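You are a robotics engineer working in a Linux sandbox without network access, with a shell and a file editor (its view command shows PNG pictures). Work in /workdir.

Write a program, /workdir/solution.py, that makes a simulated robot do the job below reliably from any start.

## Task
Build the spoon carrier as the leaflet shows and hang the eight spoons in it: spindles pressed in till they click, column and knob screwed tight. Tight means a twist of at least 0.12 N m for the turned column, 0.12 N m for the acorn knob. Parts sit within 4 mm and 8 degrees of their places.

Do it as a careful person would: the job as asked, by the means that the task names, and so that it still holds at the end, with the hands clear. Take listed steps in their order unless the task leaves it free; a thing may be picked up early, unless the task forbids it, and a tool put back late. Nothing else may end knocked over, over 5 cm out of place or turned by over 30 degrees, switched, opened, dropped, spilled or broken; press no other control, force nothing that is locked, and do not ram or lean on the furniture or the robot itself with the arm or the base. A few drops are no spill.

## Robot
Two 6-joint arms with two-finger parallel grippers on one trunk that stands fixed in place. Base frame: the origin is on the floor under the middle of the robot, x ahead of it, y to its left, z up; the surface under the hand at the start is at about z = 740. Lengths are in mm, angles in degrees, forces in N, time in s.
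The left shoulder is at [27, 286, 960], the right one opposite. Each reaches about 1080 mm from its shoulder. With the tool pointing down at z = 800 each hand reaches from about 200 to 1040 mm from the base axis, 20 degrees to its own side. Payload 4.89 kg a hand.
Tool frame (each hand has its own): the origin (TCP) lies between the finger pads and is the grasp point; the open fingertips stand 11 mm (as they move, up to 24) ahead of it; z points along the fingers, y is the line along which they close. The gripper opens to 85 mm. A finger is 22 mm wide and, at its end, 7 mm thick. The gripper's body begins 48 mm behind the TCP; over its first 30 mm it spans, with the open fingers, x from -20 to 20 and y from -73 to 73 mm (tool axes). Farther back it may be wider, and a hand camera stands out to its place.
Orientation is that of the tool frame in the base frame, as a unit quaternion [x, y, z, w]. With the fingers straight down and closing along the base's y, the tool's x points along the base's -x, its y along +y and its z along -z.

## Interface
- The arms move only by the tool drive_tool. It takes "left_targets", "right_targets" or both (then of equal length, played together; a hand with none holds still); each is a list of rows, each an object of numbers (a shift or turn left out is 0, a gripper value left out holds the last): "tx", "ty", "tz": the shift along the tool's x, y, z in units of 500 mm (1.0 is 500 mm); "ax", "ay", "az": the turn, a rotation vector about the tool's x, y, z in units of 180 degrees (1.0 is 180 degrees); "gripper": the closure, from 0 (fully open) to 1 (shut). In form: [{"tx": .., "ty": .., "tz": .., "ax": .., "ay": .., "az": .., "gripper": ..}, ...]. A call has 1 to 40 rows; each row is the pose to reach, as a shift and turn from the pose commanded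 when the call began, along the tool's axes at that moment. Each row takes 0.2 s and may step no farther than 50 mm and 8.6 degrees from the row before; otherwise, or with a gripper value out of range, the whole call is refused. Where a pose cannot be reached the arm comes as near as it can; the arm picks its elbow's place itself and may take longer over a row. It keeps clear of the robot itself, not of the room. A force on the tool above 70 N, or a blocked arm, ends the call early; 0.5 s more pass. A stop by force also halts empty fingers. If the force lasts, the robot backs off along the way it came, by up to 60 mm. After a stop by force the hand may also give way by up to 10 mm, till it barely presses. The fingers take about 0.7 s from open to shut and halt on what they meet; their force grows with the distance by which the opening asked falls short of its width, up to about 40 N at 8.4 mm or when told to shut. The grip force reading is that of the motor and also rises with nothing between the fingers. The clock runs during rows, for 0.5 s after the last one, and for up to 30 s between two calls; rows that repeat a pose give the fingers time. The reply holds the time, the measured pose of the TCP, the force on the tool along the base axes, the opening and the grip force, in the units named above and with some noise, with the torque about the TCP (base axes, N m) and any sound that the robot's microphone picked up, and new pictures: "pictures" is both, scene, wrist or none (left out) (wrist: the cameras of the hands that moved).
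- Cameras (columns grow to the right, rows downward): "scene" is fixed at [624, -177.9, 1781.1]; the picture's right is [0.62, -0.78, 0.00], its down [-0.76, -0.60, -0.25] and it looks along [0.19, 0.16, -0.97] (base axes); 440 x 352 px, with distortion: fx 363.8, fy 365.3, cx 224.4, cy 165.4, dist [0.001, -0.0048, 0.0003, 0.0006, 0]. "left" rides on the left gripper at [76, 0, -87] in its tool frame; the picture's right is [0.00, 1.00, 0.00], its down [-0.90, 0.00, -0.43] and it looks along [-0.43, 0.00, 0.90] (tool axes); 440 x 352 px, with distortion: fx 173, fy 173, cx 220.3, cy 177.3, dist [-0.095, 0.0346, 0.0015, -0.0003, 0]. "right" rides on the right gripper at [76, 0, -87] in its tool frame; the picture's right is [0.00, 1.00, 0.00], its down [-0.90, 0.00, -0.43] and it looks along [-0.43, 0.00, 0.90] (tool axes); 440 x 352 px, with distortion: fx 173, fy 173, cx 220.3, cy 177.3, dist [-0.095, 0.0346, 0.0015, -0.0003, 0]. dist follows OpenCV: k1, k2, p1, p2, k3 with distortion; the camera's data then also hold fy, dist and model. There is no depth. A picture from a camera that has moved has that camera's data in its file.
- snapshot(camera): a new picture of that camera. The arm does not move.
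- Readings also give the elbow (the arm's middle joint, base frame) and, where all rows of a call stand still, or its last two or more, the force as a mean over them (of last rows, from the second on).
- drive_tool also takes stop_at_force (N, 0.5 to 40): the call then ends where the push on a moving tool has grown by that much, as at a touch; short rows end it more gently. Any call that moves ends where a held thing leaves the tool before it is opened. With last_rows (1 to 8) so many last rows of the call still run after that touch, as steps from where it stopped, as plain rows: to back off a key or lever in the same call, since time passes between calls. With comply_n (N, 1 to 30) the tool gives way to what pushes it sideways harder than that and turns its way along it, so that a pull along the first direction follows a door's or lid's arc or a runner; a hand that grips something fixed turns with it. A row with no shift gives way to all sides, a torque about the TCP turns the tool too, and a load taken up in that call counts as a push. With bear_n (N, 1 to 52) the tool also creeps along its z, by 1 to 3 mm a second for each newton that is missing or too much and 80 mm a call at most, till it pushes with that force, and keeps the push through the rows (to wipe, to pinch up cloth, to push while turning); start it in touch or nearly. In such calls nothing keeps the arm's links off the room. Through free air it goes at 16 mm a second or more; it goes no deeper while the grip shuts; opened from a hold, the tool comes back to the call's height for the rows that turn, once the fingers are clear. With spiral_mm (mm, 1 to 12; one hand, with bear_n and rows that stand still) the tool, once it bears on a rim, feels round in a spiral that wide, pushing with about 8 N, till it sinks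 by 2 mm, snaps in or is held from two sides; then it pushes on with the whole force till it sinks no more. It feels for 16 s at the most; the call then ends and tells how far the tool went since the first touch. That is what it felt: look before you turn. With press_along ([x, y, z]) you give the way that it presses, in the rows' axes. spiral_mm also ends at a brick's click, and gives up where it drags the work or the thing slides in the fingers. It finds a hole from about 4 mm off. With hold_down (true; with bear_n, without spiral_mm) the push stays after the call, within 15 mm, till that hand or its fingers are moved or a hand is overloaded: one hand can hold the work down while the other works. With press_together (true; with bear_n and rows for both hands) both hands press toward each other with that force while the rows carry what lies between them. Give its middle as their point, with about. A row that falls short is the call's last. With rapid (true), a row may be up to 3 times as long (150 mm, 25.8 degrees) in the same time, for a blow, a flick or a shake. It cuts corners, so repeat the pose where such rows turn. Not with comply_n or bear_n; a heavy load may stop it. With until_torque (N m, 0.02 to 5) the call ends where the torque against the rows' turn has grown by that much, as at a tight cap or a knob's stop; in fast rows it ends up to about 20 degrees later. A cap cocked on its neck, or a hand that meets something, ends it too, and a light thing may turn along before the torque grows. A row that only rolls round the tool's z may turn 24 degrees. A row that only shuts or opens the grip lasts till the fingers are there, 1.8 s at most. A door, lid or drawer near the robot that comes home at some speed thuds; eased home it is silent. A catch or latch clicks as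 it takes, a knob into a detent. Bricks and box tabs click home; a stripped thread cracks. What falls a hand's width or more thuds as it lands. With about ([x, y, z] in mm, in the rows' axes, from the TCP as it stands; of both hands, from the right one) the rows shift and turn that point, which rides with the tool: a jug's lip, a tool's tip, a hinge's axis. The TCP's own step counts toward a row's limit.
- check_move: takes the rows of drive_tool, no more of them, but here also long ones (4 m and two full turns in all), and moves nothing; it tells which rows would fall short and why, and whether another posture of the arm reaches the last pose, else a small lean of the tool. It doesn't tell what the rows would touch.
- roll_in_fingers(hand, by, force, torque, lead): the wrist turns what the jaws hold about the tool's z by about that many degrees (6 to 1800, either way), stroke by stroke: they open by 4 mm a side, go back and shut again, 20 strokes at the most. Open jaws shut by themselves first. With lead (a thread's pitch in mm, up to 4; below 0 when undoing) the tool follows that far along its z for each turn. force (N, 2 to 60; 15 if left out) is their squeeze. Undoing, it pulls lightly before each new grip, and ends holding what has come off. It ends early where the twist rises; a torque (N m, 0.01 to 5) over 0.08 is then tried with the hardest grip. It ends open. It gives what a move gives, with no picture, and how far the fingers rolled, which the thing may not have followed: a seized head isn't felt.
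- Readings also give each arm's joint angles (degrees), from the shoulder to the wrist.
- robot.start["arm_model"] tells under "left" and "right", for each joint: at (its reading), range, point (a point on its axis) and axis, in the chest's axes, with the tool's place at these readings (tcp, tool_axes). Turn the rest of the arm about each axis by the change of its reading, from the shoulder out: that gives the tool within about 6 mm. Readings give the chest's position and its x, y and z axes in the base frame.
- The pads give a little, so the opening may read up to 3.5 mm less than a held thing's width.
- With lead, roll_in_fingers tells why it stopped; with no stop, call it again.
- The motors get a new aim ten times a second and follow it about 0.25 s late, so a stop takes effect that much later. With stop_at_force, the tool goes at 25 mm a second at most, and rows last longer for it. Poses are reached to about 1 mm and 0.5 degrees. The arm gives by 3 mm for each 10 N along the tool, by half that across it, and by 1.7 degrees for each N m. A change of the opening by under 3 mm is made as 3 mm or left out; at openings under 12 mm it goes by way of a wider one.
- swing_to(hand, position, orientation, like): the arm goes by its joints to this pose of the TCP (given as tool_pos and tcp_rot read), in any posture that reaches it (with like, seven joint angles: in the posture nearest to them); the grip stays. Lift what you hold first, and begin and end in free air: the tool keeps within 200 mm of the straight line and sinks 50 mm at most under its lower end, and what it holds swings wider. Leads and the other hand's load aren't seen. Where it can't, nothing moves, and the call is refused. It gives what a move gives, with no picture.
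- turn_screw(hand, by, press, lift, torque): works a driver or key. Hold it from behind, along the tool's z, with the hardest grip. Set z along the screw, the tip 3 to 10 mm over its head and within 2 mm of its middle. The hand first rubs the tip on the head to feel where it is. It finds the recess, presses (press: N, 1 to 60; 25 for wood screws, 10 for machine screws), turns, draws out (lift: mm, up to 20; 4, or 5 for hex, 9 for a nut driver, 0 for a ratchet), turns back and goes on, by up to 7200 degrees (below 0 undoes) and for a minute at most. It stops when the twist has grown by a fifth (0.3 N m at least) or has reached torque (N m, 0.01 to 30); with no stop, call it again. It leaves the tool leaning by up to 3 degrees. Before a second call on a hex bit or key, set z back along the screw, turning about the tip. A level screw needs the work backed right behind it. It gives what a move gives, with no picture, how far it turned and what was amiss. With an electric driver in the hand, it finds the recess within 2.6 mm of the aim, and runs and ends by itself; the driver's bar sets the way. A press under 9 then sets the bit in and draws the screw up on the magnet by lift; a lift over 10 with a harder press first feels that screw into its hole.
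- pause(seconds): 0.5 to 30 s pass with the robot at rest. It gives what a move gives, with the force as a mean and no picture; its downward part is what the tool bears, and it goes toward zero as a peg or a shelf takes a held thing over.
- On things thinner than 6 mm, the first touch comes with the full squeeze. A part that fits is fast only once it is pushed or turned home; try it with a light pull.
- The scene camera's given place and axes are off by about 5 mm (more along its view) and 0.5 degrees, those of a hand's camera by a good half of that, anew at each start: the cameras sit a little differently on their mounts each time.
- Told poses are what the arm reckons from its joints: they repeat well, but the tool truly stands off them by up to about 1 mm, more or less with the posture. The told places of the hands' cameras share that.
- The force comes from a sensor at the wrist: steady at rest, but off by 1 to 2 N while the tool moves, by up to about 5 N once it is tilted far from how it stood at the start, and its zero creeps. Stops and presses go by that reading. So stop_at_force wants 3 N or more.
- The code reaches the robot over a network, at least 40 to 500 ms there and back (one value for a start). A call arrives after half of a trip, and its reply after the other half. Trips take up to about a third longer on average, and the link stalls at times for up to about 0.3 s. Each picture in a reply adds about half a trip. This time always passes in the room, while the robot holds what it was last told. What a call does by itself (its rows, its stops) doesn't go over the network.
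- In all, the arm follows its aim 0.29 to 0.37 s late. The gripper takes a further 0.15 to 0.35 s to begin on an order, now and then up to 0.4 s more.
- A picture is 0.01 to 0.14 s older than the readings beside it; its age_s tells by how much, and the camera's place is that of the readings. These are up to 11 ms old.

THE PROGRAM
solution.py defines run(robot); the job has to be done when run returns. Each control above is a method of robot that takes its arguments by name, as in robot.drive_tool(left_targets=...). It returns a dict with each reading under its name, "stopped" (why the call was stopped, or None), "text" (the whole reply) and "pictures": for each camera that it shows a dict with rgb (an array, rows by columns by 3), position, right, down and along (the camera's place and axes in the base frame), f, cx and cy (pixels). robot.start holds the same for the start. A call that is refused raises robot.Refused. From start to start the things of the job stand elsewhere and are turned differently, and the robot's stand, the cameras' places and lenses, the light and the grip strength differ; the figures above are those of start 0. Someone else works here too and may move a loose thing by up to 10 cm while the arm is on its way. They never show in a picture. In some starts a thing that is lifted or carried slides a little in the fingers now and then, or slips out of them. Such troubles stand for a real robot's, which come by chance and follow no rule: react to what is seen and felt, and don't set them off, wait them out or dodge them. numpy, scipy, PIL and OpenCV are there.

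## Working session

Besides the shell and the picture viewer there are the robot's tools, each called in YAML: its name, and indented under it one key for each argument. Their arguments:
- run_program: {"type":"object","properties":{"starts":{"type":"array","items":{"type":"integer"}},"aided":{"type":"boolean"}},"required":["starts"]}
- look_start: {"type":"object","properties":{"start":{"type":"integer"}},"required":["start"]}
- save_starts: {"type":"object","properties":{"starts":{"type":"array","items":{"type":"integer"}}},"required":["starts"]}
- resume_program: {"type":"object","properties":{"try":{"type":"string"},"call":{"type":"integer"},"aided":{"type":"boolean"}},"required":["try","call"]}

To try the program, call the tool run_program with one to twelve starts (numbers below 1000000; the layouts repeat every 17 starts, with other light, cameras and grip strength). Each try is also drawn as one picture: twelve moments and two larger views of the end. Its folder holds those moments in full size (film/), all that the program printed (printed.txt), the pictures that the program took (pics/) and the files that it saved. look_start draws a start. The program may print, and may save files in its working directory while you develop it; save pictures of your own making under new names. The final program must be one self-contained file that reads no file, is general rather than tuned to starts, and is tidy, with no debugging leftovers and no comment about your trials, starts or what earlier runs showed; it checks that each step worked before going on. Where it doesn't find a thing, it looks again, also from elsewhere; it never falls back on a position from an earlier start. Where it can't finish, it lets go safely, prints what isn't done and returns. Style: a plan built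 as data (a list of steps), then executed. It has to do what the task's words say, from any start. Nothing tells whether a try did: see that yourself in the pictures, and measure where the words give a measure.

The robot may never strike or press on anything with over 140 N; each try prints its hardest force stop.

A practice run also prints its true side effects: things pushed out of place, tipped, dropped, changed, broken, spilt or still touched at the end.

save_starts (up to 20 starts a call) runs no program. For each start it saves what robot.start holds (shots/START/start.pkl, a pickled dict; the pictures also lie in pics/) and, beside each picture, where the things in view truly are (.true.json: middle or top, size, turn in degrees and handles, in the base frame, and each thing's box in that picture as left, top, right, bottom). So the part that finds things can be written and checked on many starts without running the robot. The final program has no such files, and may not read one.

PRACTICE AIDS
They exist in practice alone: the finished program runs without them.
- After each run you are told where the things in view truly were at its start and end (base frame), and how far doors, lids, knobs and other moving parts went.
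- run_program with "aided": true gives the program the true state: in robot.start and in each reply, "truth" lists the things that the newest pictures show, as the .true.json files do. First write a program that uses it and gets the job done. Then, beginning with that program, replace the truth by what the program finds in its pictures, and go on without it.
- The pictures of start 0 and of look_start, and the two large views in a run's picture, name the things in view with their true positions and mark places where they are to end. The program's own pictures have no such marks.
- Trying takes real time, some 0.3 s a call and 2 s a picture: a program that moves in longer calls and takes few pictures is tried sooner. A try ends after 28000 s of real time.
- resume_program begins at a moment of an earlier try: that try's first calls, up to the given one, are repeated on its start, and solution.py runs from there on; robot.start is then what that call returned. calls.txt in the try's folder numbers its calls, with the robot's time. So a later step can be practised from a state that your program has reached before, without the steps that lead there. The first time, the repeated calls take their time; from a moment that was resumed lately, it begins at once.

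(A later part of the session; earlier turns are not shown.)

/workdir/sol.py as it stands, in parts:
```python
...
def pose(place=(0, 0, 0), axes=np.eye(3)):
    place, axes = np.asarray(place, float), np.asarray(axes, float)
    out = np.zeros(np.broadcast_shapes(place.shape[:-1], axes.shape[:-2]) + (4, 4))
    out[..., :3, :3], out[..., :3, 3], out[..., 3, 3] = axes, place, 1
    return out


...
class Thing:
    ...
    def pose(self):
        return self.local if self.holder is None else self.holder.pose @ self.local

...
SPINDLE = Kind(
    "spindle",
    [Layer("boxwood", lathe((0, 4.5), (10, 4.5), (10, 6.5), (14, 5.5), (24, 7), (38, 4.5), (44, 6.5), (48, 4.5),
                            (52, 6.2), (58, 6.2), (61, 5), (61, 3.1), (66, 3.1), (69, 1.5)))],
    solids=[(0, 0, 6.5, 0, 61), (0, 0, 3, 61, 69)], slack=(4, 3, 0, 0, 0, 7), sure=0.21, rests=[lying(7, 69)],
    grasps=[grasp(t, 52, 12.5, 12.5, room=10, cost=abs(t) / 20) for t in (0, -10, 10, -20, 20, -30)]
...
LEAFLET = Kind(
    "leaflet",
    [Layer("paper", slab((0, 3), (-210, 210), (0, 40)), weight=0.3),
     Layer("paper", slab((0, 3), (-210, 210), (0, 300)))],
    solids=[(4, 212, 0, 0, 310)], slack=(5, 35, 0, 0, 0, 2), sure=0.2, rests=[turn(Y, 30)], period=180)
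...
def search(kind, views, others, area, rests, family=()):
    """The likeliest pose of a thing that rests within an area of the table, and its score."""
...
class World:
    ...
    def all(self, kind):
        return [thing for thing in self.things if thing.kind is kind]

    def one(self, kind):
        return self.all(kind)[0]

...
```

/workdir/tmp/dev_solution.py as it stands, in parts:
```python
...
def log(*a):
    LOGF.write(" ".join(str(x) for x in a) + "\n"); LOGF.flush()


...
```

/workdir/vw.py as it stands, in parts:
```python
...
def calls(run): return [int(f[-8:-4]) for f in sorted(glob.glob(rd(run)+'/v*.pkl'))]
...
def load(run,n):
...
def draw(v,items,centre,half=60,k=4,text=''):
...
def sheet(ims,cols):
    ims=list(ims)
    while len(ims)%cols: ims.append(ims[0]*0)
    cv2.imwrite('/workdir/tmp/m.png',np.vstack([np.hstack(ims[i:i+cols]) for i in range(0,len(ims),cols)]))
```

```bash
cd /workdir; cat > tmp/p2.py <<'EOF'
import re,glob,collections,sys
for d in sorted(glob.glob('runs/0[45]*_start*'))+sorted(glob.glob('runs/03[24]*_start*')):
    try: L=open(d+'/log.txt').read().split('\n')
    except: continue
    cur=None; out=[]
    for l in L:
        m=re.match(r'PICK (\S+(?: wheel)?) (\w+) grasp (\d+).*-> \[(.*?)\] (.*)$',l)
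        if m:
            cur=dict(g=int(m[3]),h=m[2][0],ev=[],z0=None,n=0) if m[1]=='spindle' and 'slotted' in m[5] else None
            if cur: out.append(cur)
            continue
        if l.startswith('STEP') or l.startswith('TROUBLE'): cur=None
        if cur is None or cur.get('done'): continue
        p=re.search(r'\[\s*([-\d.]+)\s+([-\d.]+)\s+([-\d.]+)\s*\] lean(\d+) F \[\s*([-\d.]+)\s+([-\d.]+)\s+([-\d.]+)\s*\].*gap ([\d.]+)',l)
        if p: last=list(map(float,p.groups()))
        if l.startswith('SETTLE'):
            if cur['z0'] is not None: cur['done']=1; continue
            e=list(map(float,re.search(r'\[(.*)\]',l)[1].split()))
            cur['z0']=last[2]-e[2]; cur['ev'].append(f"S({e[0]:.1f},{e[1]:.1f},{e[2]:.1f}) g{last[7]}")
        m=re.search(r"'bear_n': (20|32|44)",l)
        if m: cur['ev'].append(f"{m[1]}:z{last[2]-cur['z0']:.1f} F({last[4]:.0f},{last[5]:.0f},{last[6]:.0f}) g{last[7]}"); cur['n']+=1
        if 'HEARD' in l and 'snap' in l: cur['ev'].append('!')
    for c in out:
        if c['n']>=int(sys.argv[1]): print(d[5:].replace('_start','/'), f"{c['h']}{c['g']}", ' | '.join(c['ev']))
EOF
python tmp/p2.py 2 | cut -c1-170
```

```text
040/5012 l3 S(0.0,-0.2,1.3) g12.4 | 20:z-4.8 F(-1,1,16) g12.4 | 32:z-13.9 F(-5,2,26) g12.7 | !
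040/5031 l0 S(0.0,0.6,1.5) g12.0 | 20:z-0.1 F(-1,-1,19) g12.0 | 32:z-5.9 F(-1,-0,28) g12.4 | !
040/5089 l0 S(-0.0,0.1,1.0) g12.6 | 20:z-0.4 F(-2,1,18) g12.6 | 32:z-7.5 F(-1,2,26) g12.9 | !
040/5089 l1 S(-0.0,-0.1,1.2) g12.6 | 20:z-0.2 F(-1,1,19) g12.6 | 32:z-7.6 F(-2,4,25) g12.9 | !
040/5091 l1 S(0.2,3.4,-1.6) g12.4 | 20:z-3.7 F(0,-3,19) g12.4 | 32:z-17.1 F(1,-5,22) g12.4 | 44:z-32.2 F(-4,-1,39) g12.8 | !
040/5096 l0 S(-0.6,0.1,1.9) g12.4 | 20:z0.0 F(-1,0,18) g12.4 | 32:z-12.0 F(-1,1,23) g12.8 | !
041/119 l0 S(-0.3,-0.4,0.9) g12.1 | 20:z-0.4 F(-1,-1,20) g12.1 | 32:z-12.8 F(-0,-2,24) g12.4 | !
041/120 l0 S(-0.0,0.2,1.7) g12.5 | 20:z-2.0 F(-1,0,18) g12.5 | 32:z-18.8 F(-2,0,19) g12.8 | 44:z-31.7 F(-4,0,39) g13.1 | !
041/120 l3 S(-1.3,3.8,-0.5) g12.8 | 20:z-2.2 F(6,-4,19) g12.8 | 32:z-8.2 F(4,-1,27) g12.8 | !
041/121 l0 S(0.6,-0.2,1.4) g12.0 | 20:z-0.4 F(0,-1,20) g12.0 | 32:z-11.3 F(0,-1,25) g12.4 | !
041/122 l0 S(0.6,0.0,1.0) g12.0 | 20:z-0.6 F(-0,-1,20) g12.0 | 32:z-18.8 F(0,0,20) g12.5 | !
041/122 l0 S(-3.3,-2.3,-0.3) g12.5 | 20:z-2.7 F(4,3,19) g12.5 | 32:z-21.5 F(7,2,18) g12.7 | !
041/122 l0 S(-3.4,-0.1,-1.7) g12.0 | 20:z-3.2 F(-0,1,20) g12.0 | 32:z-15.5 F(2,1,24) g12.5 | !
041/123 l0 S(0.0,0.0,1.6) g11.8 | 20:z-0.3 F(-1,1,20) g11.8 | 32:z-12.0 F(0,1,24) g12.6 | !
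041/125 l0 S(0.1,0.0,1.7) g12.4 | 20:z-1.2 F(-1,1,19) g12.4 | 32:z-12.2 F(1,-0,23) g12.8 | !
041/125 l0 S(0.2,-0.5,1.9) g12.0 | 20:z-0.5 F(-1,0,18) g12.0 | 32:z-11.3 F(-1,1,25) g12.4 | !
041/126 l0 S(-5.9,-1.0,-1.6) g11.9 | 20:z-2.9 F(-1,0,20) g11.9 | 32:z-17.6 F(0,2,22) g12.9 | !
041/127 l0 S(-0.1,-0.2,1.2) g12.5 | 20:z-1.7 F(0,1,18) g12.7 | 32:z-19.8 F(0,1,16) g12.7 | 44:z-30.4 F(-5,3,40) g13.2 | !
041/127 l1 S(-4.1,-3.4,-1.4) g12.5 | 20:z-3.7 F(3,5,19) g12.5 | 32:z-17.3 F(6,6,21) g12.7 | 44:z-31.2 F(1,9,39) g12.7 | !
041/129 l0 S(0.3,-0.6,1.2) g12.2 | 20:z-0.6 F(-0,-0,20) g12.2 | 32:z-17.4 F(-0,-0,18) g12.5 | !
041/130 l0 S(-0.4,-0.1,1.3) g12.2 | 20:z-4.5 F(-2,2,16) g13.0 | 32:z-25.4 F(-0,2,16) g13.0 | 44:z-32.5 F(-8,4,43) g13.3 | !
043/132 l0 S(1.1,0.1,0.7) g12.1 | 20:z-0.4 F(1,-1,20) g12.1 | 32:z-16.4 F(4,-2,18) g12.4 | !
043/132 l0 S(-0.0,0.4,0.9) g12.4 | 20:z-1.2 F(0,0,19) g12.4 | 32:z-17.8 F(1,-0,18) g12.8 | 44:z-31.9 F(-2,2,37) g13.3 | !
049/112 l0 S(-0.3,-0.3,1.1) g11.9 | 20:z-0.3 F(0,-1,20) g11.9 | 32:z-18.2 F(0,0,18) g12.9 | !
049/112 l0 S(0.8,-0.5,1.4) g12.2 | 20:z-2.1 F(-1,-2,17) g12.2 | 32:z-14.2 F(-1,-3,23) g12.9 | !
049/147 l0 S(0.1,0.4,1.8) g12.5 | 20:z-0.6 F(-0,0,18) g12.5 | 32:z-12.9 F(-1,2,22) g12.8 | !
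049/149 l0 S(-0.7,-0.5,-1.2) g12.3 | 20:z-2.2 F(-1,1,19) g12.3 | 32:z-10.0 F(-1,3,27) g12.3 | !
049/151 l0 S(0.3,0.5,1.4) g12.0 | 20:z-0.4 F(-3,-1,19) g12.0 | 32:z-10.1 F(-3,-1,25) g12.5 | !
049/152 l0 S(0.2,-0.1,1.5) g11.9 | 20:z-0.7 F(-2,1,18) g11.9 | 32:z-14.5 F(1,1,23) g12.2 | !
049/153 l1 S(-3.3,0.9,-1.4) g12.2 | 20:z-3.2 F(2,-1,19) g12.2 | 32:z-18.5 F(2,0,23) g12.9 | !
049/154 l0 S(0.5,-0.1,1.4) g12.0 | 20:z0.2 F(-1,0,19) g12.0 | 32:z-10.6 F(-3,-0,25) g12.4 | !
049/155 l0 S(-0.2,-0.3,0.8) g12.4 | 20:z-1.1 F(-2,1,19) g12.4 | 32:z-11.6 F(-0,0,24) g12.8 | !
049/156 l0 S(-3.2,-1.0,-0.9) g12.0 | 20:z-2.5 F(1,-2,20) g12.0 | 32:z-19.7 F(2,-1,19) g12.7 | !
049/156 l3 S(-0.2,-0.1,1.1) g12.5 | 20:z-0.2 F(-2,-1,20) g12.5 | 32:z-12.9 F(-7,1,24) g12.7 | !
049/157 l0 S(-2.5,1.4,-0.7) g12.5 | 20:z-2.5 F(1,-3,20) g12.5 | 32:z-16.4 F(2,-4,22) g12.7 | !
049/157 l1 S(-3.6,-1.0,-1.7) g12.5 | 20:z-3.8 F(4,3,19) g12.5 | 32:z-16.1 F(4,3,22) g12.5 | 44:z-32.2 F(2,6,37) g12.7 | !
050/151 l0 S(0.5,0.5,0.9) g12.0 | 20:z-0.2 F(-1,-0,20) g12.0 | 32:z-13.4 F(0,-2,21) g12.5 | !
050/151 l0 S(-3.4,-3.7,-1.1) g12.0 | 20:z-2.7 F(1,4,20) g12.0 | 32:z-10.0 F(-1,3,26) g12.5 | 44:z-32.4 F(-1,3,26) g13.1 | !
050/151 l0 S(-4.6,1.0,-1.4) g12.0 | 20:z-2.4 F(-1,1,19) g12.0 | 32:z-8.9 F(-1,1,26) g12.5 | !
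050/158 l0 S(0.1,0.0,1.2) g12.0 | 20:z-0.8 F(-2,1,19) g12.0 | 32:z-12.6 F(-2,0,24) g12.3 | !
050/158 l0 S(0.7,3.9,-2.3) g12.3 | 20:z-3.0 F(-3,0,20) g12.3 | 32:z-20.2 F(-1,-1,18) g12.7 | !
050/160 l1 S(-0.0,0.0,1.1) g12.4 | 20:z-3.5 F(-1,-1,17) g12.7 | 32:z-18.6 F(-3,-0,22) g12.7 | !
050/161 l1 S(-2.3,0.0,0.6) g11.9 | 20:z-3.6 F(2,-2,20) g11.9 | 32:z-20.1 F(1,-1,19) g12.9 | 44:z-30.4 F(-4,-0,43) g12.9
050/161 l1 S(0.6,-0.2,1.1) g12.5 | 20:z-1.6 F(1,-1,18) g12.5 | 32:z-20.4 F(1,-0,19) g12.9 | 44:z-30.8 F(-4,2,42) g12.9
050/161 l1 S(0.3,0.0,1.0) g12.5 | 20:z-2.3 F(-1,0,19) g12.5 | 32:z-17.1 F(-4,1,24) g12.9 | !
050/161 l3 S(0.2,-0.8,1.5) g12.5 | 20:z-0.1 F(-3,-0,20) g12.5 | 32:z-7.6 F(-2,-1,26) g12.5 | !
050/162 l0 S(-2.6,3.1,-0.5) g12.5 | 20:z-2.6 F(0,-3,20) g12.5 | 32:z-15.5 F(1,-6,23) g12.5 | !
050/162 l0 S(-0.1,-0.8,1.2) g12.0 | 20:z-0.6 F(-2,-1,20) g12.0 | 32:z-11.9 F(-0,-3,24) g12.5 | !
050/167 l0 S(1.3,-6.0,-1.1) g12.0 | 20:z-2.5 F(0,1,21) g12.0 | 32:z-20.4 F(0,1,19) g12.7 | !
032/83 l0 S(1.6,2.6,-1.0) g12.0 | 20:z-3.2 F(-2,-0,19) g12.0 | 32:z-17.0 F(-4,-2,23) g12.5 | !
032/86 l0 S(-3.9,3.2,-0.4) g12.1 | 20:z-3.6 F(2,-2,19) g12.4 | 32:z-20.2 F(2,-1,20) g12.7 | !
032/86 l0 S(-0.1,3.1,-1.2) g12.4 | 20:z-3.3 F(-2,-1,19) g12.4 | 32:z-14.6 F(-1,-4,24) g12.4 | !
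032/86 l3 S(-1.2,-0.3,-0.5) g12.4 | 20:z-1.8 F(1,-3,19) g12.4 | 32:z-11.2 F(1,-1,23) g12.7 | !
032/87 l0 S(-3.5,0.4,-0.4) g12.0 | 20:z-2.2 F(3,-1,19) g12.0 | 32:z-13.4 F(4,0,27) g12.4 | !
032/87 l0 S(0.3,0.1,0.2) g13.2 | 20:z-0.6 F(-1,0,19) g13.2 | 32:z-9.0 F(0,1,26) g12.8 | 44:z-26.0 F(0,1,28) g12.4
032/89 l0 S(-5.1,-1.9,-0.8) g12.0 | 20:z-1.7 F(-1,0,20) g12.0 | 32:z-15.7 F(2,2,22) g12.5 | !
032/90 l0 S(0.5,0.8,0.1) g13.3 | 20:z-1.8 F(2,-1,19) g13.3 | 32:z-14.1 F(-1,2,23) g12.9 | 44:z-32.0 F(-2,3,31) g11.9
032/91 l3 S(-2.2,0.6,0.5) g11.9 | 20:z-0.5 F(5,1,19) g11.9 | 32:z-3.3 F(2,2,29) g12.5 | !
032/93 l1 S(-0.1,-0.2,0.2) g12.2 | 20:z-1.8 F(-2,3,19) g12.2 | 32:z-7.6 F(-2,4,27) g12.2 | 44:z-27.0 F(-2,4,27) g12.9 | !
032/93 l3 S(0.1,-0.0,0.0) g12.9 | 20:z-1.4 F(-2,1,20) g12.9 | 32:z-3.0 F(-0,2,30) g12.9 | 44:z-15.1 F(-0,3,34) g12.2
032/93 l5 S(-0.5,-0.1,3.3) g12.9 | 20:z2.0 F(-2,1,20) g12.9 | 32:z-0.6 F(-3,1,30) g12.9 | 44:z-13.9 F(-2,1,30) g12.2
032/93 l3 S(-0.6,-0.5,4.2) g12.9 | 20:z2.5 F(-1,1,18) g12.9 | 32:z-0.9 F(1,2,30) g12.9 | 44:z-15.4 F(1,1,30) g12.2
034/107 l0 S(0.9,0.7,-1.4) g12.1 | 20:z-1.6 F(-4,1,20) g12.1 | 32:z-11.6 F(-2,2,24) g12.3 | !
034/107 l3 S(-0.4,-0.1,1.5) g12.3 | 20:z-1.1 F(-2,-1,19) g12.3 | 32:z-4.9 F(-5,-3,29) g12.8 | !
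034/108 l0 S(0.1,-0.1,1.6) g12.0 | 20:z-0.6 F(-4,-0,19) g12.0 | 32:z-11.1 F(-2,1,23) g12.4 | !
034/113 l0 S(0.3,-0.2,1.8) g12.4 | 20:z-0.4 F(-2,1,20) g12.4 | 32:z-16.2 F(-1,2,19) g12.8 | !
034/114 l0 S(0.2,0.1,1.7) g12.3 | 20:z-1.4 F(-2,2,19) g12.3 | 32:z-16.6 F(-2,1,23) g12.7 | !
034/115 l0 S(1.9,0.5,-1.3) g12.1 | 20:z-1.9 F(-2,2,21) g12.1 | 32:z-9.8 F(-3,1,24) g12.4 | !
034/116 l0 S(0.0,1.6,-2.1) g12.5 | 20:z-3.1 F(1,1,19) g12.5 | 32:z-15.4 F(1,2,24) g12.5 | !
034/116 l0 S(0.6,-0.3,1.3) g12.5 | 20:z-1.6 F(0,1,18) g12.5 | 32:z-18.0 F(-0,0,18) g12.7 | 44:z-32.2 F(-2,3,38) g13.2 | !
034/118 l1 S(-0.5,-0.7,-0.7) g12.0 | 20:z-1.5 F(-2,0,20) g12.0 | 32:z-10.9 F(-1,0,25) g12.4 | !
034/118 l3 S(0.6,-0.0,1.5) g12.0 | 20:z-0.3 F(-1,-0,19) g12.0 | 32:z-7.6 F(-1,3,25) g12.4 | !
```

```bash
cd /workdir; grep -n "^DRAG\|^FIND spindle \|^TROUBLE\|^STEP\|^PICK" runs/050_start161/log.txt | grep -v "block" | sed -n 12,75p | cut -c1-150; cat src/a_base.py | sed -n 1,109p
```

```text
168:STEP 3 screw the column tight onto the foot call 129 cpu 59
183:PICK column left grasp 6 [1003.1  239.6  757. ] -> [690.2  55.  781. ] foot
228:TROUBLE the column didn't get tight < _run_module_as_main _run_code <module> run attempt screw_on
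252:STEP 4 slide the slotted wheel onto the column call 197 cpu 70
266:PICK slotted wheel left grasp 0 [716.7 314.9 751. ] -> [689.8  55.  854.5] foot
286:STEP 5 press in spindle 1 call 222 cpu 71
294:PICK spindle left grasp 1 [939.4 148.2 781.5] -> [729.4  42.5 854.5] slotted wheel
351:TROUBLE the spindle didn't go into its place < _run_code <module> run attempt mount carry place
435:FIND spindle 0.49 moved [160.8  13.2 -27.8] 103.5deg err [197.9 -29.3 -34. ] tilt 90/0
436:PICK spindle left grasp 1 [946.4 262.  781.5] -> [728.8  44.4 854.5] slotted wheel
491:TROUBLE the spindle didn't go into its place < _run_code <module> run attempt mount carry place
546:FIND spindle 0.5 moved [123.1 -37.9 -27.8] 100.0deg err [166.2  -0.7 -34. ] tilt 90/0
547:PICK spindle left grasp 0 [904.5 264.6 781.5] -> [729.3  45.7 854.5] slotted wheel
567:STEP 6 press in spindle 2 call 444 cpu 109
568:PICK spindle left grasp 0 [899.8 188.7 781.5] -> [678.8  16.3 854.5] slotted wheel
588:STEP 7 press in spindle 3 call 460 cpu 116
589:PICK spindle left grasp 0 [902.2 226.6 781.5] -> [699.2  96.5 854.5] slotted wheel
612:STEP 8 press in spindle 4 call 478 cpu 122
613:PICK spindle left grasp 1 [941.7 186.1 781.5] -> [653.8  36.6 854.5] slotted wheel
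634:STEP 9 press in spindle 5 call 495 cpu 128
635:PICK spindle left grasp 1 [944.1 224.  781.5] -> [671.7  93.6 854.5] slotted wheel
655:STEP 10 press in spindle 6 call 511 cpu 134
656:PICK spindle left grasp 3 [897.5 150.8 781.5] -> [707.2  18.7 854.5] slotted wheel
675:STEP 11 press in spindle 7 call 526 cpu 140
676:DRAG spindle [1067.2  226.3  747. ]
684:DRAGGED to [1077.3  304.6  747. ]
693:FIND spindle 0.45 moved [ -2.1 -15.1   0. ] 0.9deg err [ 370.2  195.5 -143. ] tilt 90/0
701:FIND spindle 0.46 moved [-0.2 -0.5  0. ] 0.3deg err [ 370.1  194.9 -143. ] tilt 90/0
702:DRAG spindle [1075.1  288.9  747. ]
709:DRAGGED to [1080.8  329.4  747. ]
725:FIND spindle 0.47 moved [ -4.9 -38.3   0. ] 1.3deg err [ 370.9  197.1 -143. ] tilt 90/0
726:DRAG spindle [1075.9  291.1  747. ]
733:DRAGGED to [1080.  331.  747.]
749:FIND spindle 0.45 moved [ -0.8 -37.2   0. ] 6.1deg err [ 374.2  199.8 -143. ] tilt 90/0
750:DRAG spindle [1079.2  293.8  747. ]
757:DRAGGED to [1080.4  433.8  747. ]
773:FIND spindle 0.48 moved [  -1.9 -102.3    0. ] 5.6deg err [ 373.6  237.5 -143. ] tilt 90/0
781:FIND spindle 0.5 moved [0.3 0.4 0. ] 0.0deg err [ 373.8  237.9 -143. ] tilt 90/0
782:PICK spindle left grasp 56 [1078.8  331.9  747. ] -> [745.6 200.6 747. ] None
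807:FIND spindle 0.52 moved [-0.   1.7 -2. ] 119.9deg err [  64.1  132.9 -143. ] tilt 90/0
835:PICK spindle left grasp 3 [944.5 224.9 781.5] -> [727.7  71.7 854.5] slotted wheel
856:STEP 12 press in spindle 8 call 668 cpu 232
857:DRAG spindle [1096.9  159.7  747. ]
865:DRAGGED to [1056.6  293.8  747. ]
888:FIND spindle 0.46 moved [  40.5 -133.4    0. ] 1.1deg err [ 371.2  121.4 -143. ] tilt 90/0
889:DRAG spindle [1097.2  160.4  747. ]
896:DRAGGED to [1060.2  294.6  747. ]
915:FIND spindle 0.48 moved [  36.6 -132.7    0. ] 0.9deg err [ 370.8  122.9 -143. ] tilt 90/0
916:DRAG spindle [1096.8  161.9  747. ]
923:DRAGGED to [1061.5  297.8  747. ]
942:FIND spindle 0.46 moved [  34.5 -134.9    0. ] 1.6deg err [ 370.   123.9 -143. ] tilt 90/0
943:DRAG spindle [1096.   162.9  747. ]
950:DRAGGED to [1065.1  299.9  747. ]
969:FIND spindle 0.47 moved [  30.7 -136.5    0. ] 0.9deg err [ 369.8  124.4 -143. ] tilt 90/0
970:DRAG spindle [1095.8  163.4  747. ]
977:DRAGGED to [1066.1  300.3  747. ]
996:FIND spindle 0.48 moved [  29.7 -136.8    0. ] 0.4deg err [ 369.8  124.5 -143. ] tilt 90/0
997:DRAG spindle [1095.8  163.5  747. ]
1004:DRAGGED to [1067.9  300.5  747. ]
1023:FIND spindle 0.45 moved [  29.8 -136.3    0. ] 3.7deg err [ 371.7  125.2 -143. ] tilt 90/0
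1024:DRAG spindle [1097.7  164.2  747. ]
1031:DRAGGED to [1077.7  303.3  747. ]
1047:FIND spindle 0.47 moved [  19.5 -138.8    0. ] 1.8deg err [ 371.2  125.5 -143. ] tilt 90/0
1048:DRAG spindle [1097.2  164.5  747. ]
"""Builds the spoon carrier from its leaflet and hangs the eight spoons in it.

Lengths are in mm, angles in degrees, forces in N. A pose is a 4 x 4 matrix, and
the geometry functions take stacks of poses as well. Each part has its origin at
the middle of its lower end and its z along its axis.
"""
import copy
import itertools
from dataclasses import dataclass, field, replace

import cv2
import numpy as np
from scipy.ndimage import map_coordinates
from scipy.optimize import least_squares, linear_sum_assignment
from scipy.spatial import cKDTree
from scipy.spatial.transform import Rotation

TABLE = 740.0
HANDS = {"left": 1.0, "right": -1.0}
X, Y, Z = np.eye(3)
RANDOM = np.random.default_rng(0)


class Trouble(Exception):
    """An attempt went wrong; the step may be tried again."""


# A picture that shows too little can also end an attempt in a numerical error.
MISHAPS = (Trouble, ValueError, IndexError, cv2.error)


# ---------------------------------------------------------------- poses

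def norm(v):
    return np.linalg.norm(v, axis=-1)


def unit(v):
    return v / np.maximum(norm(v), 1e-9)[..., None]


def dot(a, b):
    return (a * b).sum(-1)


def pose(place=(0, 0, 0), axes=np.eye(3)):
    place, axes = np.asarray(place, float), np.asarray(axes, float)
    out = np.zeros(np.broadcast_shapes(place.shape[:-1], axes.shape[:-2]) + (4, 4))
    out[..., :3, :3], out[..., :3, 3], out[..., 3, 3] = axes, place, 1
    return out


def spin(vector):
    """The pose turned by a rotation vector."""
    vector = np.asarray(vector, float)
    axes = Rotation.from_rotvec(np.radians(vector).reshape(-1, 3)).as_matrix()
    return pose(axes=axes.reshape(vector.shape[:-1] + (3, 3)))


def turn(axis, angle):
    return spin(np.multiply.outer(angle, axis))


def shift(axis, length):
    return pose(np.multiply.outer(length, axis))


def inverse(T):
    axes = np.swapaxes(T[..., :3, :3], -1, -2)
    return pose(-(axes @ T[..., :3, 3:])[..., 0], axes)


def at(T):
    return T[..., :3, 3]


def apply(T, points):
    return points @ np.swapaxes(T[..., :3, :3], -1, -2) + T[..., None, :3, 3]


def rotation_vector(T):
    vector = Rotation.from_matrix(T[..., :3, :3].reshape(-1, 3, 3)).as_rotvec(degrees=True)
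    return vector.reshape(T.shape[:-2] + (3,))


def bearing(v):
    return np.degrees(np.arctan2(v[..., 1], v[..., 0]))


def slant(v):
    """The angle between a unit vector and the vertical."""
    return np.degrees(np.arccos(np.clip(v[..., 2], -1, 1)))


def wrap(angle, period=360):
    return (angle + period / 2) % period - period / 2


def grid(*ranges):
    """All combinations of the given values, one array for each range."""
    return [a.ravel() for a in np.meshgrid(*ranges, indexing="ij")]


def ring(radius, height, count=24, start=0.0):
    a = np.radians(start + np.arange(count) * 360 / count)
    return np.stack([radius * np.cos(a), radius * np.sin(a), np.full(count, float(height))], -1)


DOWN = turn(Y, 180)
```

```bash
cd /workdir; cat src/b_robot.py; sed -n 150,260p dev.py; cat mk.sh
```

```text
# ---------------------------------------------------------------- the robot's build

CAMERA = np.array([76.0, 0.0, -87.0])
LINK_RADIUS = 72.0
JOINT_LOW = np.array([-165, -90, 8, -60, 12, -172.0])
JOINT_HIGH = np.array([165, 108, 158, 268, 165, 172.0])


def fingertip(gap):
    """How far the fingertips stand ahead of the TCP."""
    return np.sqrt(57.5 ** 2 - (gap / 2 - 5.5) ** 2) - 33


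def corners(xs, ys, zs):
    return np.stack(grid(xs, ys, zs), -1).astype(float)


def finger_pieces(gap):
    """Convex pieces that cover the gripper as its own camera sees it."""
    tip, half = fingertip(gap), gap / 2
    pad = corners([-11, 11], [half, half + 8], [tip, tip - 38])
    heel = corners([-14, 14], [half + 1, half + 22], [tip - 41, tip - 50])
    links = np.r_[heel, corners([-14, 14], [4, 70], [-62])]
    finger = [pad, np.r_[pad[1::2], heel, corners([-8, 8], [half + 12], [tip - 15])], links]
    return finger + [piece * [1, -1, 1] for piece in finger] + [corners([-20, 20], [-45, 45], [-52, -62])]


def hand_spheres(gap):
    """Spheres (x, y, z, radius) that cover the gripper and its camera."""
    tip, half = fingertip(gap), gap / 2
    finger = [(x, half + 4, tip - back, 4) for x in (-7, 0, 7) for back in (4, 11, 18)]
    finger += [(x, half + 7, tip - back, 7) for x in (-4, 4) for back in (25, 34)]
    finger += [(0, y, z, 14) for y, z in np.linspace((half + 12, tip - 47), (44 + 0.35 * half, -56), 3)]
    finger += [(0, 26, -68, 22), (0, 42 + 0.25 * half, -68, 22)]
    side = finger + [(-42, 8, -93, 17), (-42, 8, -111, 17)]
    body = [(0, 0, -68, 22), (0, 0, -112, 40), (0, 0, -150, 44), (0, 0, -195, 48), (52, 0, -114, 16), (84, 0, -99, 29)]
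    return np.r_[side, np.multiply(side, (1, -1, 1, 1)), body]


def shoulder(hand):
    return np.array([60, 420 * HANDS[hand], 960])


@dataclass
class Posture:
    """How an arm stands for a stack of tool poses."""
    possible: np.ndarray
    strain: np.ndarray
    roll: np.ndarray
    links: np.ndarray


def posture(hand, tools):
    side, way = HANDS[hand], tools[..., :3, 2]
    wrist = at(tools) - 242 * way - shoulder(hand)
    swing = np.radians(bearing(wrist)) + side * np.arcsin(np.minimum(134 / norm(wrist[..., :2]), 1))
    out = np.stack([np.cos(swing), np.sin(swing), 0 * swing], -1)
    across = np.cross(Z, out)
    link = unit(np.cross(way, across))
    knuckle = wrist - 100 * link
    ahead, up = dot(knuckle, out), knuckle[..., 2]
    stretch = np.hypot(ahead, up)
    bend = np.arccos(np.clip((stretch ** 2 - 425 ** 2 - 392 ** 2) / (2 * 425 * 392), -1, 1))
    lift = np.arctan2(ahead, up) - np.arctan2(392 * np.sin(bend), 425 + 392 * np.cos(bend))
    pitch = lift + bend - np.arctan2(dot(link, out), link[..., 2])
    roll = -side * np.arctan2(dot(np.cross(tools[..., :3, 0], link), way), -dot(link, tools[..., :3, 0]))
    angles = np.degrees(np.stack([-side * swing, lift, bend, pitch + np.pi / 2,
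                                  np.pi / 2 + side * np.arcsin(dot(way, across).clip(-1, 1)), roll], -1))
    angles[..., 3] = wrap(angles[..., 3] - 104) + 104
    spare = np.minimum(angles - JOINT_LOW, JOINT_HIGH - angles)
    elbow = 425 * (np.sin(lift)[..., None] * out + np.cos(lift)[..., None] * Z)
    forearm = ahead[..., None] * out + up[..., None] * Z
    links = [wrist, knuckle, (wrist + knuckle) / 2, (knuckle + forearm) / 2]
    links += [forearm + t * (elbow - forearm) for t in (0, 0.15, 0.3, 0.45, 0.6)]
    strain = ((1 - spare / (25, 10, 22, 25, 30, 12)).clip(0) ** 2).sum(-1) * 2
    return Posture((spare > 0).all(-1), strain, angles[..., 5], np.stack(links, -2) + shoulder(hand))


def between(hand, start, end, stride=None, swing=None, shares=None):
    """Poses on the straight way from start to end, rolling the way that the wrist allows."""
    axis = np.cross(start[:3, 2], end[:3, 2])
    tilt = unit(axis) * np.degrees(np.arctan2(norm(axis), start[:3, 2] @ end[:3, 2]))
    twist = bearing((inverse(spin(tilt) @ start) @ end)[:3, 0])
    rolls = posture(hand, np.array([start, end])).roll
    twist += 360 * round((HANDS[hand] * (rolls[0] - rolls[1]) - twist) / 360)
    if shares is None:
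        count = max(1, norm(at(end) - at(start)) / stride, np.hypot(norm(tilt), twist) / swing)
        shares = np.linspace(0, 1, int(np.ceil(count)) + 1)[1:]
    poses = turn(tilt, shares) @ start @ turn(Z, shares * twist)
    poses[:, :3, 3] = at(start) + np.outer(shares, at(end) - at(start))
    return poses
        fuse[0] = rng.uniform(0.4, 4.2) if fresh and n in plan.get(k, ()) else None
        return _pick(arm, m)

    def call3(arm, control, **o):
        key = arm.name + "_targets"
        if fuse[0] is not None and arm.held is not None and key in o and "gripper" not in o[key][0] and "bear_n" not in o:
            rows = o[key]
            if len(rows) * 0.2 + 1.0 > fuse[0]:
                i = int(fuse[0] / 0.2); fuse[0] = None
                rows = (rows + rows[-1:] * 9)[:i + 4]
                rows = [dict(r, gripper=1 - (arm.gap + 10) / 85) if n >= i else r for n, r in enumerate(rows)]
                part = arm.held; local = part.local; part.put(part.pose)
                _call(arm, control, **{key: rows})
                part.local, part.holder = local, arm
                log("DEVDROP", arm.held.kind.name, arm.held.middle)
                return arm.drive([arm.pose], 0)
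            fuse[0] -= len(rows) * 0.2 + 1.0
        return _call(arm, control, **o)

    def mount3(cell, kind, count=1):
        return _mount(cell, kind, count - (8 - len(cell.world.all(kind)) if kind in SUPPLY else 0))
    g["pick"], Arm.call = pick3, call3
    for st in PLAN:
        if st.action is _mount: st.action = mount3


def run(robot):
    global LOGF, CELL
    LOGF = open("log.txt", "w")
    instrument()
    CELL = cell = Cell(Proxy(robot))
    first = 0
    if DROPS: globals()["ATTEMPTS"] = 6
    if DROPS: dropper(cell, int(robot.start["left_tool_pos"][0] * 10 + robot.start["right_tool_pos"][0] * 1000))
    if RESUME:
        s = pickle.load(open(RESUME, "rb")); first = s["step"]; STATE["n"] = s["n"]
        w = cell.world; w.front, w.site = s["world"]["front"], s["world"]["site"]
        w.things = [Thing(KINDS[t[0]], t[1], None, t[3]) for t in s["world"]["things"]]
        for th, t in zip(w.things, s["world"]["things"]):
            th.holder = None if t[2] is None else cell.arms[t[2]] if isinstance(t[2], str) else w.things[t[2]]
        for h, (trim, col) in s["cams"].items(): cell.arms[h].trim, cell.arms[h].table_colour = trim, col
        cell.arm = cell.arms[s["arm"]]
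    for index, step in enumerate(PLAN):
        if index < first or index in SKIP: continue
        if index > LAST:
            try:
                globals()["CAP"] = 99999; find(cell, cell.world.carrier())
                tr = STATE["truth"]; tr = tr["things"] if isinstance(tr, dict) else tr
                print("spindles z/tilt", *[f"{t['centre'][2]:.0f}/{t['tilt']}" for t in tr if t["name"] == "turned spindle"])
                cell.use(None)
            except Trouble: pass
            print("stopped before", step.name); return
        log("STEP", index, step.name, "call", STATE["n"], f"cpu {time.process_time():.0f}")
        pickle.dump(dict(step=index, n=STATE["n"], world=dump_world(cell.world), arm=cell.arm.name,
                         cams={h: (a.trim, a.table_colour) for h, a in cell.arms.items()}), open(f"s{index:02d}.pkl", "wb"))
        if index in HOOKS:
            try: log("HOOK", HOOKS[index]); exec(HOOKS[index], globals(), dict(cell=cell, w=cell.world))
            except Trouble: pass
        try:
            with contextlib.redirect_stdout(io.StringIO()): ok = attempt(cell, step)
        except Capped:
            log("CAPPED"); print("capped in", step.name); return
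        except Exception:
            log(traceback.format_exc()); print("CRASH", traceback.format_exc()[-400:]); return
        strays = [t for t in cell.world.things if t.kind in SUPPLY and t.holder is None]
        if not ok and DROPS and strays and cell.arm.held is None:
            log("GIVEN UP ON", strays[0].kind.name); print("gave up a", strays[0].kind.name); cell.world.things.remove(strays[0]); continue
        if not ok:
            let_go(cell); print("NOT DONE", step.name); log("NOT DONE"); return
    if DROPS:
        try:
            for hand, heading in (("left", 50), ("right", -50)):
                arm = cell.use(hand)
                arm.travel(pose(at(cell.world.one(FOOT).pose) + 90 * Z) @ turn(Z, -heading) @ turn(Y, -62) @ DOWN @ shift(Z, -260) @ turn(Z, 0) @ pose(-CAMERA * (1, 1, 0)), 85); arm.look()
            cell.use(None)
        except (Trouble, Capped): pass
    log("DONE"); print("DONE", STATE["clock"])
# usage: [DROPS="{...}"] [SHARE=0.6] [SKIP="(..)"] sh mk.sh [LAST] [RESUME]
cd /workdir; sh build.sh; cat sol.py dev.py > solution.py
echo "LAST = ${1:-99}" >> solution.py
echo "DROPS = ${DROPS:-None}; DROP_SHARE = ${SHARE:-1}; SKIP = ${SKIP:-()}; CAP = ${CAP:-99999}; HOOKS = dict(${HOOKS:-})" >> solution.py
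if [ -n "$2" ]; then echo "RESUME = '$2'" >> solution.py; else echo "RESUME = None" >> solution.py; fi
python -c "import ast;ast.parse(open('solution.py').read())"
```

```bash
cd /workdir; sed -n '676,684p;702,709p;857,865p;889,896p;916,923p' runs/050_start161/log.txt | cut -c1-170; ls runs/050_start161/film; cat vw.py | head -60
```

```text
DRAG spindle [1067.2  226.3  747. ]
  527 1231s l drive 15  [1038.4  255.6  815.8] lean42 F [-0.6 -1.   2.2] Tz0.13 gap 0.0
  528 1233s l drive 5  [1059.2  234.   782.3] lean42 F [-1.1 -1.2  1.8] Tz0.18 gap 0.0
  529 1234s l drive 6 {'stop_at_force': 4} [1059.7  234.3  773.2] lean42 F [-0.7 -0.5  3.1] Tz0.10 gap 0.0 STOP stopped in row 6 (left hand): the force on the tool change
  530 1239s l drive 20 {'stop_at_force': 20} [1069.8  312.6  773.4] lean42 F [-1.6 -4.   6.8] Tz0.08 gap 0.0
  531 1240s l drive 2  [1069.2  313.7  778.5] lean42 F [ 0.  -0.3  1.7] Tz0.02 gap 0.0
  532 1241s l drive 1  [1069.9  312.7  782.1] lean42 F [-0.4 -0.4  2. ] Tz0.09 gap 0.0
  533 1243s l drive 4  [1048.7  333.2  815.4] lean42 F [-0.4 -0.5  2.2] Tz0.05 gap 0.0
DRAGGED to [1077.3  304.6  747. ]
DRAG spindle [1075.1  288.9  747. ]
  547 1280s l drive 6  [1040.3  274.6  818.8] lean42 F [-0.9 -0.2 -1.5] Tz-0.03 gap 0.0
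  548 1282s l drive 5  [1067.9  285.6  785. ] lean42 F [-0.9  0.1 -1.4] Tz-0.06 gap 0.0
  549 1283s l drive 6 {'stop_at_force': 4} [1068.   285.4  777.5] lean42 F [-0.9 -1.  -0.7] Tz0.05 gap 0.0 STOP stopped in row 6 (left hand): the force on the tool change
  550 1288s l drive 20 {'stop_at_force': 20} [1073.7  325.9  776. ] lean42 F [-0.8 -1.3 -1.7] Tz0.08 gap 0.0
  551 1289s l drive 2  [1073.4  325.5  783.4] lean42 F [-0.2 -1.2 -2.2] Tz0.08 gap 0.0
  552 1291s l drive 4  [1045.2  313.6  817. ] lean42 F [-0.7 -0.8 -2.2] Tz0.02 gap 0.0
DRAGGED to [1080.8  329.4  747. ]
DRAG spindle [1096.9  159.7  747. ]
  669 1564s l drive 21  [974.6 159.3 861. ] lean35 F [-0.9 -0.6  0.7] Tz0.09 gap 0.0
  670 1565s l drive 6  [1061.3  196.3  814.4] lean42 F [-0.9 -0.4  1.2] Tz0.07 gap 0.0
  671 1567s l drive 5  [1088.9  184.2  782.1] lean42 F [-1.4  0.   0.9] Tz0.05 gap 0.0
  672 1569s l drive 6 {'stop_at_force': 4} [1089.3  184.3  772.9] lean42 F [-0.6 -0.7  2. ] Tz0.11 gap 0.0 STOP stopped in row 6 (left hand): the force on the tool change
  673 1576s l drive 20 {'stop_at_force': 20} [1049.   318.4  770.4] lean42 F [-0.9 -1.4  1.2] Tz0.16 gap 0.0
  674 1577s l drive 2  [1049.3  318.7  778.7] lean42 F [-0.8 -0.6  0.5] Tz0.09 gap 0.0
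  675 1578s l drive 4  [1021.6  330.2  812.2] lean42 F [-0.8 -0.4  0.7] Tz0.06 gap 0.0
DRAGGED to [1056.6  293.8  747. ]
DRAG spindle [1097.2  160.4  747. ]
  694 1627s l drive 4  [1061.5  196.9  814.6] lean42 F [-0.9 -0.4  0.6] Tz0.06 gap 0.0
  695 1629s l drive 5  [1090.1  185.8  781.8] lean42 F [-0.9 -1.   0.9] Tz0.13 gap 0.0
  696 1631s l drive 6 {'stop_at_force': 4} [1090.3  185.3  773. ] lean42 F [-1.6 -0.7  1.6] Tz0.14 gap 0.0 STOP stopped in row 6 (left hand): the force on the tool change
  697 1637s l drive 20 {'stop_at_force': 20} [1053.3  319.5  770.6] lean42 F [-1.2 -0.9  1.6] Tz0.11 gap 0.0
  698 1638s l drive 2  [1053.1  319.8  778.7] lean42 F [-1.2 -0.7  0.6] Tz0.09 gap 0.0
  699 1640s l drive 4  [1024.9  331.6  812. ] lean42 F [-0.2 -0.2  0.8] Tz0.03 gap 0.0
DRAGGED to [1060.2  294.6  747. ]
DRAG spindle [1096.8  161.9  747. ]
  715 1679s l drive 4  [1061.5  198.2  814.7] lean42 F [-0.4 -0.2  0.1] Tz0.02 gap 0.0
  716 1681s l drive 5  [1089.9  187.   782.2] lean42 F [-2.1 -0.5  1. ] Tz0.11 gap 0.0
  717 1683s l drive 6 {'stop_at_force': 4} [1090.   186.7  772.8] lean42 F [-0.9  0.2  2.2] Tz0.01 gap 0.0 STOP stopped in row 6 (left hand): the force on the tool change
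  718 1689s l drive 20 {'stop_at_force': 20} [1054.7  322.6  771.2] lean42 F [-0.7 -1.2  1.4] Tz0.13 gap 0.0
  719 1690s l drive 2  [1054.8  322.6  778.6] lean42 F [-0.8 -0.3  0.6] Tz0.05 gap 0.0
  720 1692s l drive 4  [1026.8  334.4  811.9] lean42 F [-0.9 -0.3  1.3] Tz0.04 gap 0.0
DRAGGED to [1061.5  297.8  747. ]
00_0s.png
01_123s.png
02_396s.png
03_849s.png
04_1448s.png
05_2212s.png
06_3377s.png
07_4388s.png
08_5404s.png
09_6320s.png
10_7767s.png
11_9391s.png
import sol,pickle,glob,sys,os
from sol import *
np.set_printoptions(precision=1,suppress=True,linewidth=170)
KINDS={k.name:k for k in (LEAFLET,RACK,BLOCK,SLOTTED,SMALL,FOOT,COLUMN,KNOB,SPINDLE,SPOON)}
TRUE_NAME = {"foot": "round foot", "column": "turned column", "knob": "acorn knob", "slotted wheel": "slotted wheel","small wheel": "small wheel", "spindle": "turned spindle", "spoon": "boxwood spoon"}
class A:
    def __init__(s,name,T,gap,world): s.name,s.pose,s.gap,s.world=name,T,gap,world
    @property
    def held(s): return next((t for t in s.world.things if t.holder is s),None)
def rd(run): return glob.glob(f'/workdir/runs/*{run}')[-1] if not os.path.isdir(run) else run
def calls(run): return [int(f[-8:-4]) for f in sorted(glob.glob(rd(run)+'/v*.pkl'))]
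import functools
@functools.cache
def level(r,hand):
    ds=[pickle.load(open(f'{r}/v{n:04d}.pkl','rb')) for n in calls(r)[:8]]
    c=[View(dict(d['pic'],rgb=cv2.imdecode(d['png'],1)),d['tool'],d['gap'],d['trim'],np.full(3,130.)).colours for d in ds if d['hand']==hand]
    return table_colour(np.concatenate(c)).mean() if c else 130.
def load(run,n):
    d=pickle.load(open(f'{rd(run)}/v{n:04d}.pkl','rb'));pic=dict(d['pic'],rgb=cv2.imdecode(d['png'],1))
    col=d['colour']
    if col is None: col=np.full(3,130.)
    elif col.mean()<3: col=col*level(rd(run),d['hand'])
    v=View(pic,d['tool'],d['gap'],d['trim'],col);v.hand=d['hand'];w=World();w.front,w.site=d['world']['front'],d['world']['site']
    arm=A(d['hand'],d['tool'],d['gap'],w)
    w.things=[Thing(KINDS[t[0]],t[1],None,t[3]) for t in d['world']['things']]
    for th,t in zip(w.things,d['world']['things']): th.holder=None if t[2] is None else arm if isinstance(t[2],str) else w.things[t[2]]
    tr=d['truth'];v.truth=(tr['things'] if isinstance(tr,dict) else tr) or []
    return v,w,arm
def draw(v,items,centre,half=60,k=4,text=''):
    im=cv2.resize(v.picture['rgb'][...,::-1],None,fx=k,fy=k,interpolation=cv2.INTER_CUBIC)
    for (layers,T),col in zip(items,[(255,255,0),(255,0,255),(0,255,0),(0,0,255)]*9):
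        for L in layers:
            if L.pieces: P,o,n=v.outline([apply(T,p) for p in L.pieces]);uv=v.project(P)+o
            else: uv=v.project(apply(T,L.spots))
            for u in ((uv+.5)*k-.5).round().astype(int): cv2.circle(im,tuple(map(int,u)),1,col,-1)
    c=(v.project(np.array(centre,float))*k).astype(int).clip(0,(440*k,352*k))
    im=np.pad(im,((half*k,)*2,(half*k,)*2,(0,0)))[c[1]:c[1]+2*half*k,c[0]:c[0]+2*half*k].copy()
    cv2.putText(im,str(text),(3,14),0,.5,(255,255,255));return im
def sheet(ims,cols):
    ims=list(ims)
    while len(ims)%cols: ims.append(ims[0]*0)
    cv2.imwrite('/workdir/tmp/m.png',np.vstack([np.hstack(ims[i:i+cols]) for i in range(0,len(ims),cols)]))
```

```bash
cd /workdir; export OMP_NUM_THREADS=1; sed -n '865,888p' runs/050_start161/log.txt | cut -c1-150; cat > tmp/e.py <<'EOF'
from vw import *
run='050_start161'
ims=[]
for n in [c for c in calls(run) if 676<=c<=693][:6]:
    v,w,arm=load(run,n)
    sp=[t for t in w.all(SPINDLE) if t.holder is None][0]
    T=pose((1097,160,747)-sp.middle)@sp.pose
    ims.append(draw(v,[(SPINDLE.layers,T),(LEAFLET.layers,w.one(LEAFLET).pose)],(1097,160,747),half=70,k=3,text=n))
    print(n,[ (t['name'],t['centre']) for t in v.truth if 'leaf' in t['name'] or t['centre'][0]>1000])
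print(w.one(LEAFLET).pose)
sheet(ims,3)
EOF
python tmp/e.py
```

```text
DRAGGED to [1056.6  293.8  747. ]
  676 1581s l drive 12  [1005.7  337.1  812.8] lean14 F [-0.1 -0.5  0.3] Tz0.00 gap 0.0
  677 1583s l drive 1  [1005.8  337.   813.1] lean14 F [-0.4 -0.7  0.6] Tz0.01 gap 85.1
  678 look
  679 1586s l drive 10  [1014.9  313.3  828.9] lean36 F [-0.5 -0.8 -1.5] Tz0.02 gap 85.1
  680 look
  681 1589s l drive 8  [1041.3  338.2  829.5] lean36 F [-1.  -0.8  0.1] Tz0.08 gap 85.1
  682 look
  locate spindle [1167.7  220.9  799.6] tilt 70 0.10 
  683 1594s l drive 13  [1055.2  294.4  840.8] lean33 F [-1.1 -0.2  2. ] Tz0.08 gap 85.1
  684 look
  locate spindle [985.8 174.  850.9] tilt 93 0.14 
  685 1600s l drive 21  [1017.1  343.8  835.9] lean38 F [-0.2 -1.   2.8] Tz0.09 gap 85.1
  686 1604s l drive 13  [995.  371.5 833.4] lean43 F [-0.9 -1.   3.3] Tz0.15 gap 85.1
  687 look
  locate spindle [1098.6  161.1  747. ] tilt 90 0.32 
  688 1609s l drive 11  [1035.6  204.8  801.5] lean25 F [-0.4 -0.2  0.3] Tz0.02 gap 85.1
  689 look
  690 1611s l drive 6  [1011.1  248.6  793. ] lean51 F [-1.6 -1.2  3.2] Tz0.24 gap 85.1
  691 look
  692 1614s l drive 13  [1051.2  222.2  799.5] lean43 F [-1.1 -0.7  0.7] Tz0.09 gap 85.1
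  693 look
  locate spindle [1097.2  160.4  747. ] tilt 90 0.46 
FIND spindle 0.46 moved [  40.5 -133.4    0. ] 1.1deg err [ 371.2  121.4 -143. ] tilt 90/0
678 []
680 []
682 []
684 []
687 []
689 []
[[   0.9    0.1    0.5 1090.7]
 [  -0.1    1.    -0.   -37.6]
 [  -0.5    0.     0.9  740. ]
 [   0.     0.     0.     1. ]]
```

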